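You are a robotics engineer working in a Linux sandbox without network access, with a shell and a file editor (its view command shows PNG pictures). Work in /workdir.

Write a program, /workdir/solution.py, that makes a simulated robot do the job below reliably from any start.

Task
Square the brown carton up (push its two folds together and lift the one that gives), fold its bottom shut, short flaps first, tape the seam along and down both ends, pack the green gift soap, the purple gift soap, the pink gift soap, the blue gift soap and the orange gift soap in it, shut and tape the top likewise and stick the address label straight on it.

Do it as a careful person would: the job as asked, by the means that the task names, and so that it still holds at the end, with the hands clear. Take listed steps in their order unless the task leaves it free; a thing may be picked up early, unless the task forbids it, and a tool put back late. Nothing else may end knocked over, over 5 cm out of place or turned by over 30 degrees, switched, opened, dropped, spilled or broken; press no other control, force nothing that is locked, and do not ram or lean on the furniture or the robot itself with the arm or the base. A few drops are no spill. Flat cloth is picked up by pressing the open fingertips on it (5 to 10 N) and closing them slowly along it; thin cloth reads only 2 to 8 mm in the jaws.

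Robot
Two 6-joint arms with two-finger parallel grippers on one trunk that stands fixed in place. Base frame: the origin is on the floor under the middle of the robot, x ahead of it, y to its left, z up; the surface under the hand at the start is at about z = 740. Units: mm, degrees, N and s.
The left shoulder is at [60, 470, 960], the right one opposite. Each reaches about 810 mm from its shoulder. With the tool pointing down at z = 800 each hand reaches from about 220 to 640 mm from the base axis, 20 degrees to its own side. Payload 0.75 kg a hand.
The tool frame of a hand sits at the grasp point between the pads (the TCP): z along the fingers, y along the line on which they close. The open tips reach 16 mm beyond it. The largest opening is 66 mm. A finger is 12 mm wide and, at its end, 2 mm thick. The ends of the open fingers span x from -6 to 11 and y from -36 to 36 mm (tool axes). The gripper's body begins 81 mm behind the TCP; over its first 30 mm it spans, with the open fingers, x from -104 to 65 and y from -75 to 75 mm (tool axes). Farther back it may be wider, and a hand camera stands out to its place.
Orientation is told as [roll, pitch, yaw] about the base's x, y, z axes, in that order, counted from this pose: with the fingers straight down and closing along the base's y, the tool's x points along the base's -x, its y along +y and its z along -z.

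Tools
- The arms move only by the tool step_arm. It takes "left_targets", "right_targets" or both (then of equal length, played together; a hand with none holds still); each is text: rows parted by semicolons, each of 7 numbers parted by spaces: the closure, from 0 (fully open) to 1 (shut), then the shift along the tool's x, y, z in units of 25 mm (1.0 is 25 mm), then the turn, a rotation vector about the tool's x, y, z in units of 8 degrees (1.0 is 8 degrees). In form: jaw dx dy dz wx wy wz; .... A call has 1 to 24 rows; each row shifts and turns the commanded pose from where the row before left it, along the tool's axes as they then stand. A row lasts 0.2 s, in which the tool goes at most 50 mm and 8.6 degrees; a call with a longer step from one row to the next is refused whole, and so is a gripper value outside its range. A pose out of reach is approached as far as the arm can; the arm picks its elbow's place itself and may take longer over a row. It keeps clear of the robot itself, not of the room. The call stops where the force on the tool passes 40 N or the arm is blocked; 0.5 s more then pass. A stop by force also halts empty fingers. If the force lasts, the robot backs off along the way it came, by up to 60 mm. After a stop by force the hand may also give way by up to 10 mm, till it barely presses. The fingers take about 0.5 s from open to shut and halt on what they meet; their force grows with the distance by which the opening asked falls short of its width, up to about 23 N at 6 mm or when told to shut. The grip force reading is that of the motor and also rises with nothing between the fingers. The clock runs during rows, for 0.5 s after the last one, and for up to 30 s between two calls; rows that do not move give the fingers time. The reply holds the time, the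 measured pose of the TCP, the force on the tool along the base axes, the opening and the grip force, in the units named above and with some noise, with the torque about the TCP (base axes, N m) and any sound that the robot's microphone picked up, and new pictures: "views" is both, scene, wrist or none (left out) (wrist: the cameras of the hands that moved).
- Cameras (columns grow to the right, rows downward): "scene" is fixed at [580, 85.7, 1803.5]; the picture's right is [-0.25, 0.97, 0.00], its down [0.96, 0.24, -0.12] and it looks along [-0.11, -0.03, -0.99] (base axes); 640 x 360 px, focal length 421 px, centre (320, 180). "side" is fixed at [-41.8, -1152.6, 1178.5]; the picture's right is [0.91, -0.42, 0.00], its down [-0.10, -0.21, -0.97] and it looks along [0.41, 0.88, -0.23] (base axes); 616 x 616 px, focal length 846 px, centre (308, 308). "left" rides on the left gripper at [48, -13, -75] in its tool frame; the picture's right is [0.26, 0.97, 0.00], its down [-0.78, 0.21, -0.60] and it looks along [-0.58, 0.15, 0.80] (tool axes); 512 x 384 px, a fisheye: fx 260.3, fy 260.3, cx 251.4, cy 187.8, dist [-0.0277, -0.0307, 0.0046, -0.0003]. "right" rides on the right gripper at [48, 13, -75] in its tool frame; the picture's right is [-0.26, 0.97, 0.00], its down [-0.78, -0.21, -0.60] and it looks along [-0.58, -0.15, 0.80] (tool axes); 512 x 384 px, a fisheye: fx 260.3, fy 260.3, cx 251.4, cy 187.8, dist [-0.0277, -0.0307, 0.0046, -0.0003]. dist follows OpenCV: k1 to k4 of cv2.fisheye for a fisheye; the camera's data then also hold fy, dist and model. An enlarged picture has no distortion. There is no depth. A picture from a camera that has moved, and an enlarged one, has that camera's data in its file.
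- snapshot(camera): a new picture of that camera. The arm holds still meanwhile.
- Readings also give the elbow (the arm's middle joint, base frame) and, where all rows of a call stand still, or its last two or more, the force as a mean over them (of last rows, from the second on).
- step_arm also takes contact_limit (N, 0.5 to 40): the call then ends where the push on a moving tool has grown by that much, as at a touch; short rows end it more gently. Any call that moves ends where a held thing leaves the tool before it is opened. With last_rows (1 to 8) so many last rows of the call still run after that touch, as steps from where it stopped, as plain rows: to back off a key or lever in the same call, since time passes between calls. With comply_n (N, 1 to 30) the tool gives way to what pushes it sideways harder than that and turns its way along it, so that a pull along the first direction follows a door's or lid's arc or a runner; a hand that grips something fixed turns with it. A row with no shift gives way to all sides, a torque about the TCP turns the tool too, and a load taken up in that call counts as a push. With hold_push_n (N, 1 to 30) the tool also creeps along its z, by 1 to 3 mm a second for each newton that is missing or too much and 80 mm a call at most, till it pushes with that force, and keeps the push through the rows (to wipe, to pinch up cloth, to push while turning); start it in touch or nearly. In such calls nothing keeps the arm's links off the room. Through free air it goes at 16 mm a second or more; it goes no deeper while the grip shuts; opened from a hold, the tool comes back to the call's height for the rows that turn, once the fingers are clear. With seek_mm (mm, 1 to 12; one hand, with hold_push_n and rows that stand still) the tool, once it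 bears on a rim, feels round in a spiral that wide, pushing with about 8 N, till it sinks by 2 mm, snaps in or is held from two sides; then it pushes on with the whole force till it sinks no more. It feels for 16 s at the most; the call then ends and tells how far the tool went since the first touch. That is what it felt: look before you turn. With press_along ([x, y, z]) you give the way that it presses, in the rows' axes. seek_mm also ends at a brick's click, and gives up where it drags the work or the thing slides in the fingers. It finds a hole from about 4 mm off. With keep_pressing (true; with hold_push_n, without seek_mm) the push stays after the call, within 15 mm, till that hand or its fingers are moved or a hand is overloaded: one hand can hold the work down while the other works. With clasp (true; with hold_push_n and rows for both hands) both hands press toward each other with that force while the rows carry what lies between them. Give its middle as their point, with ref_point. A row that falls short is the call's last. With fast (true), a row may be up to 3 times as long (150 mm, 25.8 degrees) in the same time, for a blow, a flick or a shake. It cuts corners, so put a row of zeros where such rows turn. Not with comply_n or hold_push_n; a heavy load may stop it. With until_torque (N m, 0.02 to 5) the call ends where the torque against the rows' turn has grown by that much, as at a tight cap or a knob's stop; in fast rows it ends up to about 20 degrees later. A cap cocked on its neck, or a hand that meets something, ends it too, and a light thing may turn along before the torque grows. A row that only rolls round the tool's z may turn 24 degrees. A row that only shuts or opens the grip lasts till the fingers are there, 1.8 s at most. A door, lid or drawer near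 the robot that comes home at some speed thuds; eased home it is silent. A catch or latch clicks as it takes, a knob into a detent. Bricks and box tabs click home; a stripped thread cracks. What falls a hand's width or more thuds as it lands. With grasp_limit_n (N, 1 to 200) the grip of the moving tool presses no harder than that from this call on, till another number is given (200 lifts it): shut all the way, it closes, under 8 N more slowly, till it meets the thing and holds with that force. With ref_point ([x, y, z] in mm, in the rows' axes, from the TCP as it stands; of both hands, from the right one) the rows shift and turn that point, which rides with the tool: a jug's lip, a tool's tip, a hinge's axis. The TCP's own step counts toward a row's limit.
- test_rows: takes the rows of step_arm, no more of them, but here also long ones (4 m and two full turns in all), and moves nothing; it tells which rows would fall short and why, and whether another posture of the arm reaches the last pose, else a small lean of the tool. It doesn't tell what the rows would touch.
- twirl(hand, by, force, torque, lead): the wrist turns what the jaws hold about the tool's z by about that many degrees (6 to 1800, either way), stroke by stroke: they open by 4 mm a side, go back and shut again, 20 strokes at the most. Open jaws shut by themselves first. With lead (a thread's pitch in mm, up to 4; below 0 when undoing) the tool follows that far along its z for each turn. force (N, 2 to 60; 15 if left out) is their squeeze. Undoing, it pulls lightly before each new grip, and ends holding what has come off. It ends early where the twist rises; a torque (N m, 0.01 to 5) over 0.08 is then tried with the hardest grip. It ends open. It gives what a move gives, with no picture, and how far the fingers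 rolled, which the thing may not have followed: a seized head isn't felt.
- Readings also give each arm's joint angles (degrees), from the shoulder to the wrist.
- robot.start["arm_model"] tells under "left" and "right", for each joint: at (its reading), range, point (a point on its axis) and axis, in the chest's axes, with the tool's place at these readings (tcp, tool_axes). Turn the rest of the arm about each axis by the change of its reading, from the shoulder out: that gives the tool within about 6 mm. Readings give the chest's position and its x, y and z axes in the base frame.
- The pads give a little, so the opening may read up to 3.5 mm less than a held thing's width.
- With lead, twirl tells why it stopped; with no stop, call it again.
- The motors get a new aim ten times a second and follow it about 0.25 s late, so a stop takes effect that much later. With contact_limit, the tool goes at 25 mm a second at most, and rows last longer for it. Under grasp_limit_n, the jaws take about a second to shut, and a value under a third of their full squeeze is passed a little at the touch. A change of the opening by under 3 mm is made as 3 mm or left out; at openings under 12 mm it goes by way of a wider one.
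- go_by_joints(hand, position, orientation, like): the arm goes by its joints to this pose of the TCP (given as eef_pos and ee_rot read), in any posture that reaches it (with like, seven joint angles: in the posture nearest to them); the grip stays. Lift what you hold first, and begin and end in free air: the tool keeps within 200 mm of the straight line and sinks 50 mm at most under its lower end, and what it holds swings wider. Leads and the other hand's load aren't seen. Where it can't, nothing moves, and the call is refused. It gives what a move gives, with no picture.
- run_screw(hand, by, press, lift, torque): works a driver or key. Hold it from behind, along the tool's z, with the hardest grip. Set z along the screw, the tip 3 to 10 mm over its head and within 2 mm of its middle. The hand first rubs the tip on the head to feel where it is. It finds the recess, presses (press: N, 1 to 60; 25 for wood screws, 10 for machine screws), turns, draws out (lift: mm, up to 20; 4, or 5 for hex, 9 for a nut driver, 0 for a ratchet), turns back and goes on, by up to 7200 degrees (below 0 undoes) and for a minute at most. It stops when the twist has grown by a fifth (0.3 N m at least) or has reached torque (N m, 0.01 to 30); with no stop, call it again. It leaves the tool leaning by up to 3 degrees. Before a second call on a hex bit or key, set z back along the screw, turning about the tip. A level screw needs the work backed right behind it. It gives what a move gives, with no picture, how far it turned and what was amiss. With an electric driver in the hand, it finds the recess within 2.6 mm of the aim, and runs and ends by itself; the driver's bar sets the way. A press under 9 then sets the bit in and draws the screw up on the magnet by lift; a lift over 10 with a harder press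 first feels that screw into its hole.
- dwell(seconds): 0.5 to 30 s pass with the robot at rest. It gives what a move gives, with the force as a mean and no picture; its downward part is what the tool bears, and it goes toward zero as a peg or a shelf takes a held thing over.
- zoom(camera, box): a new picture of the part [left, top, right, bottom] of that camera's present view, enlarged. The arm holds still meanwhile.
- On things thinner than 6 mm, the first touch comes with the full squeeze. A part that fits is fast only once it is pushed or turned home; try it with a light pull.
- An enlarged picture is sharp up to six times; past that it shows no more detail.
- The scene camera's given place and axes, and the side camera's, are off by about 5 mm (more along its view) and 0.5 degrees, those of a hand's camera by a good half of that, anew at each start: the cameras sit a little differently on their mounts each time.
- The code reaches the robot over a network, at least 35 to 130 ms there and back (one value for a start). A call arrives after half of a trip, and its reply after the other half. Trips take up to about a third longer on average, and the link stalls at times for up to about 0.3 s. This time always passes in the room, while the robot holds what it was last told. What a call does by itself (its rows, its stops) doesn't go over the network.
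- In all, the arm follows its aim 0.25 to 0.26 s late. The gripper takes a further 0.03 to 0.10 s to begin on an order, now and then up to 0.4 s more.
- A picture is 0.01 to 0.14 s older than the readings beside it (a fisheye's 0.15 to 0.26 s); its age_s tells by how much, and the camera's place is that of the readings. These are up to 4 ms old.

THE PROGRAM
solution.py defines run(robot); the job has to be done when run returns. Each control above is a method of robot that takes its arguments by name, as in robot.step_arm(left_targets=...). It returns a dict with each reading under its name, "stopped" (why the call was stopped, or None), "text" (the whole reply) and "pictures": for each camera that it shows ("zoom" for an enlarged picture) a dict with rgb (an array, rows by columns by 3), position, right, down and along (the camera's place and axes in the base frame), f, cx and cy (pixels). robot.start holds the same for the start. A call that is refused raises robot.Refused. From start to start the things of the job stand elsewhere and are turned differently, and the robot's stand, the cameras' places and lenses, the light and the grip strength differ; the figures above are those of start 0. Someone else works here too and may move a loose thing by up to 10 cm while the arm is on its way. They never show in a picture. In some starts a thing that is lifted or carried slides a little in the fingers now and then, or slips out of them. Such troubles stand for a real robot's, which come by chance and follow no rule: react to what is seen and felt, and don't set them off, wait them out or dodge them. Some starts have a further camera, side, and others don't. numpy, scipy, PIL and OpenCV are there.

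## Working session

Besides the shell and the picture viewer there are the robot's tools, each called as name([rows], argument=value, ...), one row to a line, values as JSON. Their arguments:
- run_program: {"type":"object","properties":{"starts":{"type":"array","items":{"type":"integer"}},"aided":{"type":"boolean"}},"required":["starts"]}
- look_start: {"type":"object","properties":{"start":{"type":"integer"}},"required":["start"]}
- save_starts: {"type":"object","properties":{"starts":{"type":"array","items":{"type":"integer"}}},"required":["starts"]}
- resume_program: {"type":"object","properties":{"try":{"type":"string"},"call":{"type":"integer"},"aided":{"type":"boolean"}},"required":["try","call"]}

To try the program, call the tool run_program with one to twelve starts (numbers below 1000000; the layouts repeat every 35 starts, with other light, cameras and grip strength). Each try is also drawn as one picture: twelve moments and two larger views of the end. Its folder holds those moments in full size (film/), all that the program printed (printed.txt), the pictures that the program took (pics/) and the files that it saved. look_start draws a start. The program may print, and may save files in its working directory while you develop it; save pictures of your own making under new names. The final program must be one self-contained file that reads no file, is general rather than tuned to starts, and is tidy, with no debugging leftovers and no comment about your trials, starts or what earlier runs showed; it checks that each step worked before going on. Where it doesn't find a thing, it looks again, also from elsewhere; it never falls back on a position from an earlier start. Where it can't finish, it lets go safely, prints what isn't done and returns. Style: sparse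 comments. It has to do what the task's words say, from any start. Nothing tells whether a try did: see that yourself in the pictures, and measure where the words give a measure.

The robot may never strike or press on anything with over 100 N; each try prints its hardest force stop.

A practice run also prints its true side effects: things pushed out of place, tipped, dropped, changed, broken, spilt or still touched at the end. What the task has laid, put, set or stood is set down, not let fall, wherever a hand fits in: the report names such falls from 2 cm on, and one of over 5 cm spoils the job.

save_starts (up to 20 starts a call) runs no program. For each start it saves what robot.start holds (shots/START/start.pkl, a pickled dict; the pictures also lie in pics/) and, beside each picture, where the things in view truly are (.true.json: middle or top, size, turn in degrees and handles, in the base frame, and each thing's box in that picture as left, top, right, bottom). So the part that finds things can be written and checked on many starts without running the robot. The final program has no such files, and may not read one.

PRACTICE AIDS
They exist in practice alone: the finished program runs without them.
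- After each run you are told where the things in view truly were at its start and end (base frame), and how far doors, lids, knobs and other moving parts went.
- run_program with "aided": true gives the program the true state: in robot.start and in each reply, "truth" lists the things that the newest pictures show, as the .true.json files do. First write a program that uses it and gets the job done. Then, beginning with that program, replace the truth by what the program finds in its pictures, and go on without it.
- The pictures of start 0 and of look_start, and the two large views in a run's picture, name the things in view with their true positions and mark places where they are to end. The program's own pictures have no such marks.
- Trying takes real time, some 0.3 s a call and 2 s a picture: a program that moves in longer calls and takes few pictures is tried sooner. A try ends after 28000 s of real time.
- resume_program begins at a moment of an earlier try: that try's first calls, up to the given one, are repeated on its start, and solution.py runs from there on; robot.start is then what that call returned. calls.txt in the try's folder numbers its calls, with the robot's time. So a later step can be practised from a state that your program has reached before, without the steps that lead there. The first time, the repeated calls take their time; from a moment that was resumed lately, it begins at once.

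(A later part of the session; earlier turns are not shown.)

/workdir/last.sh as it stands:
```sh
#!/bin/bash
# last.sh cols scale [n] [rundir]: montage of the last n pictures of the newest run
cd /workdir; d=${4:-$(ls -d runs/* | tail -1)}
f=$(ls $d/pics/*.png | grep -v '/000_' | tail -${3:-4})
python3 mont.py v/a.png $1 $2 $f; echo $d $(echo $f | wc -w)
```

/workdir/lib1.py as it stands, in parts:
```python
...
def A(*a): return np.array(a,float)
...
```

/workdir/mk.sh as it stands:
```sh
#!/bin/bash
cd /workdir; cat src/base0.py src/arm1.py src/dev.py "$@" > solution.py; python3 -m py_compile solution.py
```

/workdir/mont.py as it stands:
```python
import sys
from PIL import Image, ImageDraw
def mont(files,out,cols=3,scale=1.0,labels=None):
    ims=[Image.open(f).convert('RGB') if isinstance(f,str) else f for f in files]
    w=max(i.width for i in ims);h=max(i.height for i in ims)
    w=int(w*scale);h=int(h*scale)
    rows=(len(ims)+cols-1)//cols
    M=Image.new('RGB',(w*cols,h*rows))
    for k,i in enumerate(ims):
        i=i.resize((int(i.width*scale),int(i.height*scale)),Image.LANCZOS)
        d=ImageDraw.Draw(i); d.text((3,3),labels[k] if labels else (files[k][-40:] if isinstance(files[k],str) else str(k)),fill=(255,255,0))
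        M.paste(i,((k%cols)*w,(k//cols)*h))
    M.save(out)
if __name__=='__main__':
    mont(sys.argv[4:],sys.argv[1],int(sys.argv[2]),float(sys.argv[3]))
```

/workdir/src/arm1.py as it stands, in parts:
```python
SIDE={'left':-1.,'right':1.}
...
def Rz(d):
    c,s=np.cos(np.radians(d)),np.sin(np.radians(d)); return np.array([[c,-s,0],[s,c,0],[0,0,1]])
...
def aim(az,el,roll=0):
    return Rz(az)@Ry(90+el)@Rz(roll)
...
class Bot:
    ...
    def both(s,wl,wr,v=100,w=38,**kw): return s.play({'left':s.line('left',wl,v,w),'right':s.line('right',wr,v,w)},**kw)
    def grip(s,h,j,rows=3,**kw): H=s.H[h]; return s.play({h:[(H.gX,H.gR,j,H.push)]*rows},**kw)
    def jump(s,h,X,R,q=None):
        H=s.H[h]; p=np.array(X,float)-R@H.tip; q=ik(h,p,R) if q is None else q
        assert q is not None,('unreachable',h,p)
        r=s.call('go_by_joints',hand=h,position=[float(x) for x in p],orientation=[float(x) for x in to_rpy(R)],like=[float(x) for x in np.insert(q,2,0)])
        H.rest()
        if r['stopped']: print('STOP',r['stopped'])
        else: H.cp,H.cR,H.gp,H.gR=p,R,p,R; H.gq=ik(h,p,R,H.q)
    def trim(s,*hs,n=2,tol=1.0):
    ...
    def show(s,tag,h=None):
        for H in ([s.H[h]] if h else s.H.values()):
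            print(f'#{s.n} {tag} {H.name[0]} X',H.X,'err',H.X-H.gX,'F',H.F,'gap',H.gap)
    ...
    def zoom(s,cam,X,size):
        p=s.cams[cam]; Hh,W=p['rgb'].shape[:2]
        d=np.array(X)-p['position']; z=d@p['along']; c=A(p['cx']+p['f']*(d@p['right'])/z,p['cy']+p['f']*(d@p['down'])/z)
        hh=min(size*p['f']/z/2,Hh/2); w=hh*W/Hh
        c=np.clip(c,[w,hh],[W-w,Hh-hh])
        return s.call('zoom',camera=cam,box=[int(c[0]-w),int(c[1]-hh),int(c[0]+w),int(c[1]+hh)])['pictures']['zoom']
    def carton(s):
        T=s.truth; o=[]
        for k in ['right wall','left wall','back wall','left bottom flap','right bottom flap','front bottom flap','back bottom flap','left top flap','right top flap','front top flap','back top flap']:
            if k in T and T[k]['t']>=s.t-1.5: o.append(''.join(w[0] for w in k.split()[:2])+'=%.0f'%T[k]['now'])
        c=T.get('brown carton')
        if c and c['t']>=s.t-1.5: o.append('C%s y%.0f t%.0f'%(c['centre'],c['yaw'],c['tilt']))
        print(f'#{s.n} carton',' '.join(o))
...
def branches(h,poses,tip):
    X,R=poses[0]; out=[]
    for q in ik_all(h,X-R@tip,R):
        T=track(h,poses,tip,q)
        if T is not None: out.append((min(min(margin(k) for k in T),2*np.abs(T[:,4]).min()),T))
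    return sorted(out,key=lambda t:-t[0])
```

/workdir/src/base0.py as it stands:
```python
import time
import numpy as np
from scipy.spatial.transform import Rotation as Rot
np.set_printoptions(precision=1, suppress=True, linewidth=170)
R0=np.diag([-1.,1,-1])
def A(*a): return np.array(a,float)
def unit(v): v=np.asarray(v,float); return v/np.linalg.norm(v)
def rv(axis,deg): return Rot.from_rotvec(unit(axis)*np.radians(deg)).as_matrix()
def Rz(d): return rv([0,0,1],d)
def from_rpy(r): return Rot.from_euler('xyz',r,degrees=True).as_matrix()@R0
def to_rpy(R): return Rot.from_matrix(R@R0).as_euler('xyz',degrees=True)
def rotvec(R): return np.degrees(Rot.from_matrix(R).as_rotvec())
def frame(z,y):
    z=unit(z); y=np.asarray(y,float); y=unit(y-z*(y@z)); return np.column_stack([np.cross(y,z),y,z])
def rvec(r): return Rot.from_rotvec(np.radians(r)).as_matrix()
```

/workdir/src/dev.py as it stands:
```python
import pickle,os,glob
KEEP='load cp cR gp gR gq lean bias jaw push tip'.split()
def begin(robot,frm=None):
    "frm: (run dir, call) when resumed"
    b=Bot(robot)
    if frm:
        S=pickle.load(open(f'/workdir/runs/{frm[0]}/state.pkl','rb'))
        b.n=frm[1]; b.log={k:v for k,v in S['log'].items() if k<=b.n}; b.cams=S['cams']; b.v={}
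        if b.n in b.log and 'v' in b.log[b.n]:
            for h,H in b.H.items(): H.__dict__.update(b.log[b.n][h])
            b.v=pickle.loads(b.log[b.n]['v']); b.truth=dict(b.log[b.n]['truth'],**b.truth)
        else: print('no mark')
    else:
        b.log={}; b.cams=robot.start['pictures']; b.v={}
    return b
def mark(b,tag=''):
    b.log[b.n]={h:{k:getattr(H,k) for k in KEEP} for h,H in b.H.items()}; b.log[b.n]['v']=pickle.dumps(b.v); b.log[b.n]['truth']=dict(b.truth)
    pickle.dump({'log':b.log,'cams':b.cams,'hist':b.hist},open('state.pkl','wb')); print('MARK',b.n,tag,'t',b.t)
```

resume_program(try="039_start20", call=163, aided=true)

```text
start 20: the program crashed; ended at 220 s after 11 calls; force stops 0; side effects: none; picture: runs/040_start20/film.png
truly, at the start (base frame, mm): brown carton middle [478.0, 74.0, 742.0], turned -85.0 degrees; green gift soap middle [615.0, 306.0, 764.0], turned 100.0 degrees; brown carton inside top [438.0, 70.0, 818.0], turned -85.0 degrees; purple gift soap middle [602.0, 415.0, 764.0], turned 93.0 degrees; pink gift soap middle [531.0, 296.0, 764.0], turned 95.0 degrees; blue gift soap middle [517.0, 405.0, 764.0], turned 102.0 degrees; orange gift soap middle [440.0, 340.0, 764.0], turned 99.0 degrees; address label middle [372.0, -438.0, 824.0], turned -89.0 degrees; brown carton back bottom flap middle [408.0, -83.0, 751.0], turned to 0.0 degrees (shut 90.0, open 0.0); brown carton right bottom flap middle [415.0, -118.0, 744.0], turned to -0.0 degrees (shut 90.0, open 0.0); brown carton front bottom flap middle [394.0, 66.0, 742.0], turned to 0.0 degrees (shut 90.0, open 0.0); brown carton back wall middle [491.0, -76.0, 751.0], turned to 178.0 degrees (shut 90.0, open 0.0); brown carton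 left bottom flap middle [395.0, 101.0, 748.0], turned to 0.0 degrees (shut 90.0, open 0.0); brown carton right wall middle [495.0, -111.0, 744.0], turned to 2.0 degrees (shut 90.0, open 0.0); soap board middle [524.0, 351.0, 744.0], turned 97.0 degrees; brown carton left wall middle [474.0, 109.0, 748.0], turned to 2.0 degrees (shut 90.0, open 0.0)
truly, at the end (base frame, mm): brown carton middle [328.0, -26.0, 861.0], turned -86.0 degrees; green gift soap middle [615.0, 306.0, 764.0], turned 100.0 degrees; brown carton inside top [404.0, -21.0, 901.0], turned -86.0 degrees; purple gift soap middle [602.0, 415.0, 764.0], turned 93.0 degrees; pink gift soap middle [531.0, 296.0, 764.0], turned 95.0 degrees; blue gift soap middle [517.0, 405.0, 764.0], turned 102.0 degrees; orange gift soap middle [440.0, 340.0, 764.0], turned 99.0 degrees; address label middle [372.0, -438.0, 824.0], turned -89.0 degrees; brown carton right bottom flap middle [412.0, -139.0, 941.0], turned to 1.3 degrees (shut 90.0, open 0.0); brown carton right wall middle [413.0, -140.0, 861.0], turned to 84.1 degrees (shut 90.0, open 0.0); brown carton front bottom flap middle [328.0, -26.0, 945.0], turned to 0.4 degrees (shut 90.0, open 0.0); brown carton left bottom flap middle [397.0, 83.0, 941.0], turned to 0.4 degrees (shut 90.0, open 0.0); brown carton back bottom flap middle [480.0, -30.0, 945.0], turned to 1.3 degrees (shut 90.0, open 0.0); brown carton left wall middle [397.0, 83.0, 861.0], turned to 84.1 degrees (shut 90.0, open 0.0); brown carton right top flap middle [412.0, -140.0, 782.0], turned to -0.0 degrees (shut 90.0, open 0.0); red tape gun middle [457.0, -314.0, 778.0], turned 1.0 degrees
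truly, parts that move: brown carton back bottom flap turns from 90 (shut) to 0 (open) degrees: 0 at the start, -0.8 to 2.5 on the way, 1.3 at the end; brown carton right bottom flap turns from 90 (shut) to 0 (open) degrees: -0 at the start, -0 to 1.5 on the way, 1.3 at the end; brown carton front bottom flap turns from 90 (shut) to 0 (open) degrees: 0 at the start, 0 to 0.4 on the way, 0.4 at the end; brown carton back wall turns from 90 (shut) to 0 (open) degrees: 178 at the start, 93.5 to 178 on the way, 95.9 at the end; brown carton left bottom flap turns from 90 (shut) to 0 (open) degrees: 0 at the start, 0 to 0.4 on the way, 0.4 at the end; brown carton right wall turns from 90 (shut) to 0 (open) degrees: 2 at the start, 2 to 86.5 on the way, 84.1 at the end; brown carton left wall turns from 90 (shut) to 0 (open) degrees: 2 at the start, 2 to 86.5 on the way, 84.1 at the end; brown carton right top flap turns from 90 (shut) to 0 (open) degrees: -0 at the start, -0 to -0 on the way, -0 at the end
#166 carton rw=84 lw=84 bw=96 lb=0 rb=2 fb=0 bb=1 bt=0 C[412.0, 26.0, 847.0] y-89 t44
#168 carton rw=84 lw=84 bw=96 lb=0 rb=2 fb=0 bb=-1 bt=0 C[331.0, -23.0, 868.0] y-86 t87
MARK 168  t 211.9
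#169 down r X [480.3 -44.6 973. ] err [2.3 0.4 8. ] F [17.6 14.1  6.3] gap 2.5
#172 carton rw=84 lw=84 bw=96 lb=0 rb=1 fb=0 bb=1 bt=0 C[328.0, -26.0, 861.0] y-86 t90
#174 carton rw=84 lw=84 lb=0 rb=1 fb=0 bb=1 rt=-0 C[328.0, -26.0, 861.0] y-86 t90
Traceback (most recent call last):
  File "solution.py", line 238, in run
    b.move('right',(A(330,-250,1050),)); b.zoom('scene',C+[0,0,150],400); b.carton(); print(b.truth['brown carton inside'])
                                                                                            ~~~~~~~^^^^^^^^^^^^^^^^^^^^^^^
KeyError: 'brown carton inside'
```

```bash
cd /workdir && ./last.sh 4 .65 4
```

```text
runs/040_start20 4
```

View /workdir/v/a.png

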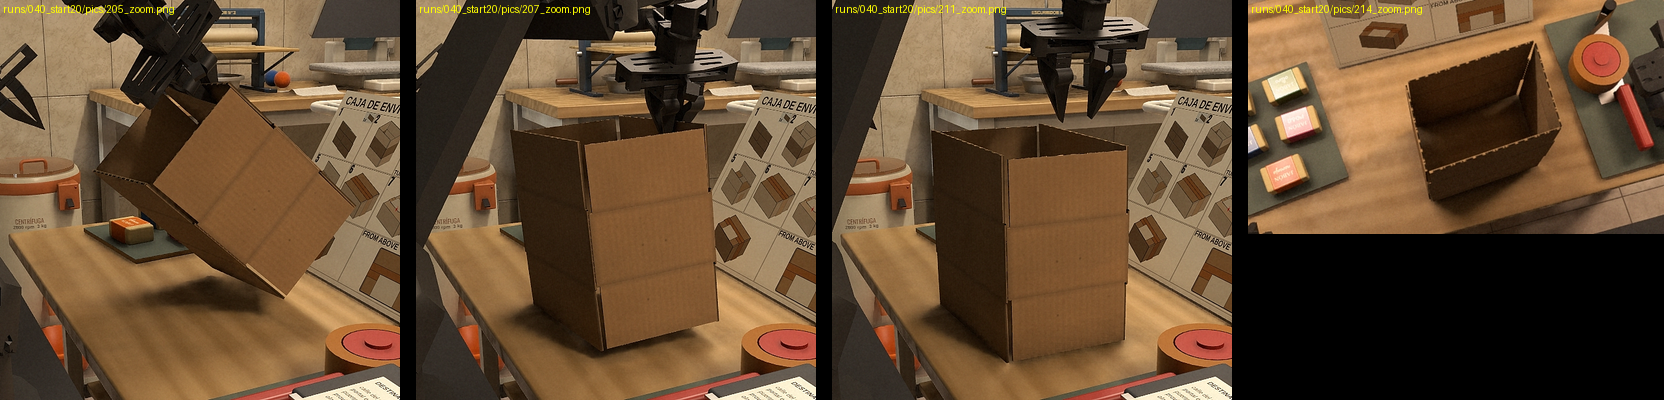

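```bash
cd /workdir && cat >> src/arm1.py <<'E'
def prepare(b,h,options,park):
    "options: lists of poses; goes to park in the posture that serves the best of them"
    H=b.H[h]; best=None
    for i,poses in enumerate(options):
        for m,T in branches(h,[(park,poses[0][1])]+poses,H.tip)[:1]:
            if best is None or m>best[0]: best=(m,T,i)
    m,T,i=best; print(h,'margin %.0f'%m,i,T[1],T[-1])
    b.jump(h,park,options[i][0][1],T[0]); return i
E
cat > src/e2.py <<'E'
def run(robot):
    b=begin(robot,('040_start20',174))
    C=A(404,-28,740); u=Rz(4)@A(0,1,0); Z=A(0,0,1)
    def look(tag):
        b.zoom('side',C+[0,0,190],400); b.zoom('scene',C+[0,0,190],300); b.carton()
    def pose(h,a,roll,l=45,off=3):
        s=-SIDE[h]; r=np.radians(a); inw=-s*u
        X=C+s*u*110+Z*163+l*(inw*np.sin(r)+Z*np.cos(r))+off*(-inw*np.cos(r)+Z*np.sin(r))
        return X,aim(4-90*s,np.interp(a,[0,60,135],[55,60,72]),roll)
    ro={}
    for h in SIDE:
        opt=[[pose(h,a,r) for a in range(0,136,15)] for r in (90,-90)]
        ro[h]=(90,-90)[prepare(b,h,opt,C+A(0,-220*SIDE[h],300))]; b.grip(h,1)
    b.both(*[[(pose(h,0,0,off=30)[0],)] for h in SIDE]); b.trim('left','right'); look(0); mark(b)
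    b.both(*[[pose(h,0,ro[h])] for h in SIDE],v=40)
    a0=0
    for a1 in (30,60,90,20,130,50):
        b.both(*[[pose(h,a,ro[h]) for a in np.linspace(a0,a1,7)[1:]] for h in SIDE],v=50); a0=a1
        b.show(a1); look(a1); mark(b)
E
./mk.sh src/e2.py
```

```text
(no output)
```

resume_program(try="040_start20", call=174, aided=true)

```text
start 20: the program ran to its end; ended at 246 s after 28 calls; force stops 0; side effects: none; picture: runs/041_start20/film.png
truly, at the start (base frame, mm): brown carton middle [478.0, 74.0, 742.0], turned -85.0 degrees; green gift soap middle [615.0, 306.0, 764.0], turned 100.0 degrees; brown carton inside top [438.0, 70.0, 818.0], turned -85.0 degrees; purple gift soap middle [602.0, 415.0, 764.0], turned 93.0 degrees; pink gift soap middle [531.0, 296.0, 764.0], turned 95.0 degrees; blue gift soap middle [517.0, 405.0, 764.0], turned 102.0 degrees; orange gift soap middle [440.0, 340.0, 764.0], turned 99.0 degrees; address label middle [372.0, -438.0, 824.0], turned -89.0 degrees; brown carton back bottom flap middle [408.0, -83.0, 751.0], turned to 0.0 degrees (shut 90.0, open 0.0); brown carton right bottom flap middle [415.0, -118.0, 744.0], turned to -0.0 degrees (shut 90.0, open 0.0); brown carton front bottom flap middle [394.0, 66.0, 742.0], turned to 0.0 degrees (shut 90.0, open 0.0); brown carton back wall middle [491.0, -76.0, 751.0], turned to 178.0 degrees (shut 90.0, open 0.0); brown carton left bottom flap middle [395.0, 101.0, 748.0], turned to 0.0 degrees (shut 90.0, open 0.0); brown carton right wall middle [495.0, -111.0, 744.0], turned to 2.0 degrees (shut 90.0, open 0.0); soap board middle [524.0, 351.0, 744.0], turned 97.0 degrees; brown carton left wall middle [474.0, 109.0, 748.0], turned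 to 2.0 degrees (shut 90.0, open 0.0)
truly, at the end (base frame, mm): brown carton middle [324.0, -30.0, 861.0], turned -84.0 degrees; green gift soap middle [615.0, 306.0, 764.0], turned 100.0 degrees; brown carton inside top [400.0, -22.0, 901.0], turned -84.0 degrees; purple gift soap middle [602.0, 415.0, 764.0], turned 93.0 degrees; pink gift soap middle [531.0, 296.0, 764.0], turned 95.0 degrees; blue gift soap middle [517.0, 405.0, 764.0], turned 102.0 degrees; orange gift soap middle [440.0, 340.0, 764.0], turned 99.0 degrees; address label middle [372.0, -438.0, 824.0], turned -89.0 degrees; brown carton right bottom flap middle [410.0, -102.0, 919.0], turned to 65.5 degrees (shut 90.0, open 0.0); brown carton left bottom flap middle [391.0, 53.0, 923.0], turned to 58.6 degrees (shut 90.0, open 0.0); brown carton right wall middle [412.0, -137.0, 861.0], turned to 87.3 degrees (shut 90.0, open 0.0); brown carton left wall middle [389.0, 86.0, 861.0], turned to 87.3 degrees (shut 90.0, open 0.0); brown carton back bottom flap middle [478.0, -21.0, 945.0], turned to -1.4 degrees (shut 90.0, open 0.0); brown carton front bottom flap middle [323.0, -30.0, 945.0], turned to -1.4 degrees (shut 90.0, open 0.0); brown carton back wall middle [477.0, -21.0, 861.0], turned to 92.7 degrees (shut 90.0, open 0.0); brown carton right top flap middle [412.0, -137.0, 782.0], turned to -0.0 degrees (shut 90.0, open 0.0)
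truly, parts that move: brown carton back bottom flap turns from 90 (shut) to 0 (open) degrees: 0 at the start, -8.3 to 2.5 on the way, -1.4 at the end; brown carton right bottom flap turns from 90 (shut) to 0 (open) degrees: -0 at the start, -0 to 126.5 on the way, 65.5 at the end; brown carton front bottom flap turns from 90 (shut) to 0 (open) degrees: 0 at the start, -7 to 0.4 on the way, -1.4 at the end; brown carton back wall turns from 90 (shut) to 0 (open) degrees: 178 at the start, 92.6 to 178 on the way, 92.7 at the end; brown carton left bottom flap turns from 90 (shut) to 0 (open) degrees: 0 at the start, 0 to 113.8 on the way, 58.6 at the end; brown carton right wall turns from 90 (shut) to 0 (open) degrees: 2 at the start, 2 to 87.4 on the way, 87.3 at the end; brown carton left wall turns from 90 (shut) to 0 (open) degrees: 2 at the start, 2 to 87.4 on the way, 87.3 at the end; brown carton back top flap turns from 90 (shut) to 0 (open) degrees: 0.1 at the start, 0.1 to 0.1 on the way, 0.1 at the end
no mark
left margin 39 1 [38.6 15.8 95.3 34.  48.9 24.4] [46.8 31.4 79.4 13.7 55.9 44.4]
right margin 43 0 [29.7 15.  96.4 37.6 57.9  8.3] [40.2 27.  87.  17.4 56.4 27.8]
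#183 carton rw=84 lw=84 lb=0 rb=1 fb=0 bb=1 lt=0 rt=-0 C[328.0, -26.0, 861.0] y-86 t90
MARK 183  t 230.2
#185 30 l X [405.7  71.2 942.7] err [ 8.   9.3 -0.8] F [-9.8 13.1  0.2] gap 0.0
#185 30 r X [ 422.3 -130.8  944.5] err [ 12.  -12.9   1. ] F [ -7.8 -12.2   3.6] gap 0.0
#187 carton rw=83 lw=83 bw=97 lb=17 rb=16 fb=0 bb=1 rt=-0 C[334.0, -27.0, 861.0] y-84 t90
MARK 187  t 233.6
#188 60 l X [410.7  54.3 931.7] err [11.7  9.9  3.6] F [-8.6 14.3  3.7] gap 0.0
#188 60 r X [ 422.9 -111.9  933.5] err [ 13.9 -11.5   5.4] F [ -7.5 -11.9   5.8] gap 0.0
#190 carton rw=83 lw=83 bw=97 lb=42 rb=47 fb=-3 bb=-4 rt=-0 C[334.0, -27.0, 861.0] y-84 t90
MARK 190  t 235.7
#191 90 l X [415.1  44.5 919.7] err [15.6  7.7 13.7] F [-5.9 12.6  9.7] gap 0.0
#191 90 r X [ 425.5 -103.3  922.6] err [ 17.  -10.5  16.6] F [ -8.  -13.   13.8] gap 0.0
#193 carton rw=84 lw=84 bw=96 lb=63 rb=66 fb=-7 bb=-8 rt=-0 C[337.0, -27.0, 861.0] y-84 t90
MARK 193  t 237.7
#194 20 l X [396.6  67.9 946.2] err [-0.6 -1.3 -0.1] F [ 12.8 -10.7  -0.1] gap 0.0
#194 20 r X [ 411.4 -125.2  945.6] err [ 0.6  0.  -0.7] F [11.9  7.7 -2.4] gap 0.0
#196 carton rw=86 lw=86 bw=94 lb=31 rb=32 fb=-2 bb=-2 rt=-0 C[323.0, -28.0, 861.0] y-84 t90
MARK 196  t 239.7
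#197 130 l X [399.2  41.3 882.7] err [ 0.4 -4.1  6.3] F [-4.1  3.7  2.3] gap 0.0
#197 130 r X [408.1 -97.1 881.9] err [-1.   4.3  5.6] F [-0.4  0.2  5.6] gap 0.0
#199 carton rw=87 lw=87 bw=93 lb=114 rb=126 fb=-1 bb=-2 rt=-0 C[323.0, -28.0, 861.0] y-84 t90
MARK 199  t 242.9
#200 50 l X [397.2  47.6 935.4] err [-1.4 -1.6  1.1] F [ 12.8 -12.2  -0.4] gap 0.0
#200 50 r X [ 407.9 -104.5  934.6] err [-1.5  0.8  0.4] F [11.4  9.6 -3. ] gap 0.0
#202 carton rw=87 lw=87 bw=93 lb=59 rb=66 fb=-1 bb=-1 rt=-0 C[324.0, -30.0, 861.0] y-84 t90
MARK 202  t 246.2
```

```bash
cd /workdir && cat > side.sh <<'E'
#!/bin/bash
# side.sh cols scale n : montage of the last n square (side cam) zooms
cd /workdir; d=${4:-$(ls -d runs/* | tail -1)}
f=$(python3 -c "
import glob,sys
from PIL import Image
f=[x for x in sorted(glob.glob('$d/pics/*.png'),key=lambda s:int(s.split('/')[-1].split('_')[0])) if '/000_' not in x and len(set(Image.open(x).size))==1]
print(' '.join(f[-$3:]))")
python3 mont.py v/a.png $1 $2 $f
E
chmod +x side.sh; ./side.sh 4 .55 7
```

```text
(no output)
```

View /workdir/v/a.png

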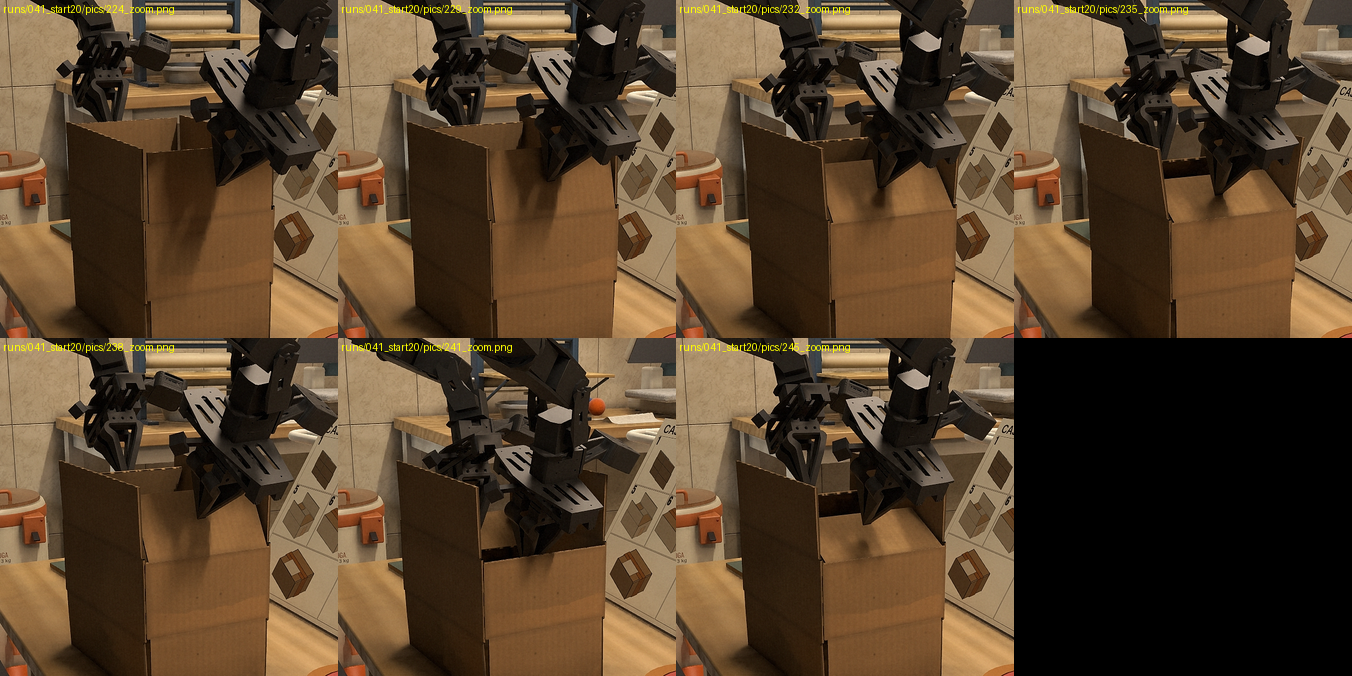

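```bash
cd /workdir && ls && ls src runs | head -100
```

```text
__pycache__
camfit.py
hist.py
idfit.py
last.sh
lib1.py
mk.sh
mont.py
pics
rect.py
rect2.py
runs
shots
side.sh
solution.py
src
start0
t1.py
t2.py
t3.py
tab.py
tab2.py
v
runs:
003_start9
004_start0
004_start5
005_start3
006_start3
007_start3
008_start3
009_start3
010_start3
010_start41
011_start3
012_start3
013_start3
014_start3
015_start3
016_start3
017_start3
018_start20
019_start20
020_start20
021_start20
022_start20
022_start3
022_start8
023_start20
024_start20
025_start20
026_start20
027_start20
028_start20
029_start20
030_start20
031_start20
032_start20
033_start20
034_start20
035_start20
036_start20
037_start20
038_start20
039_start20
040_start20
041_start20

src:
arm0.py
arm1.py
base0.py
dev.py
e1.py
e2.py
e3.py
```

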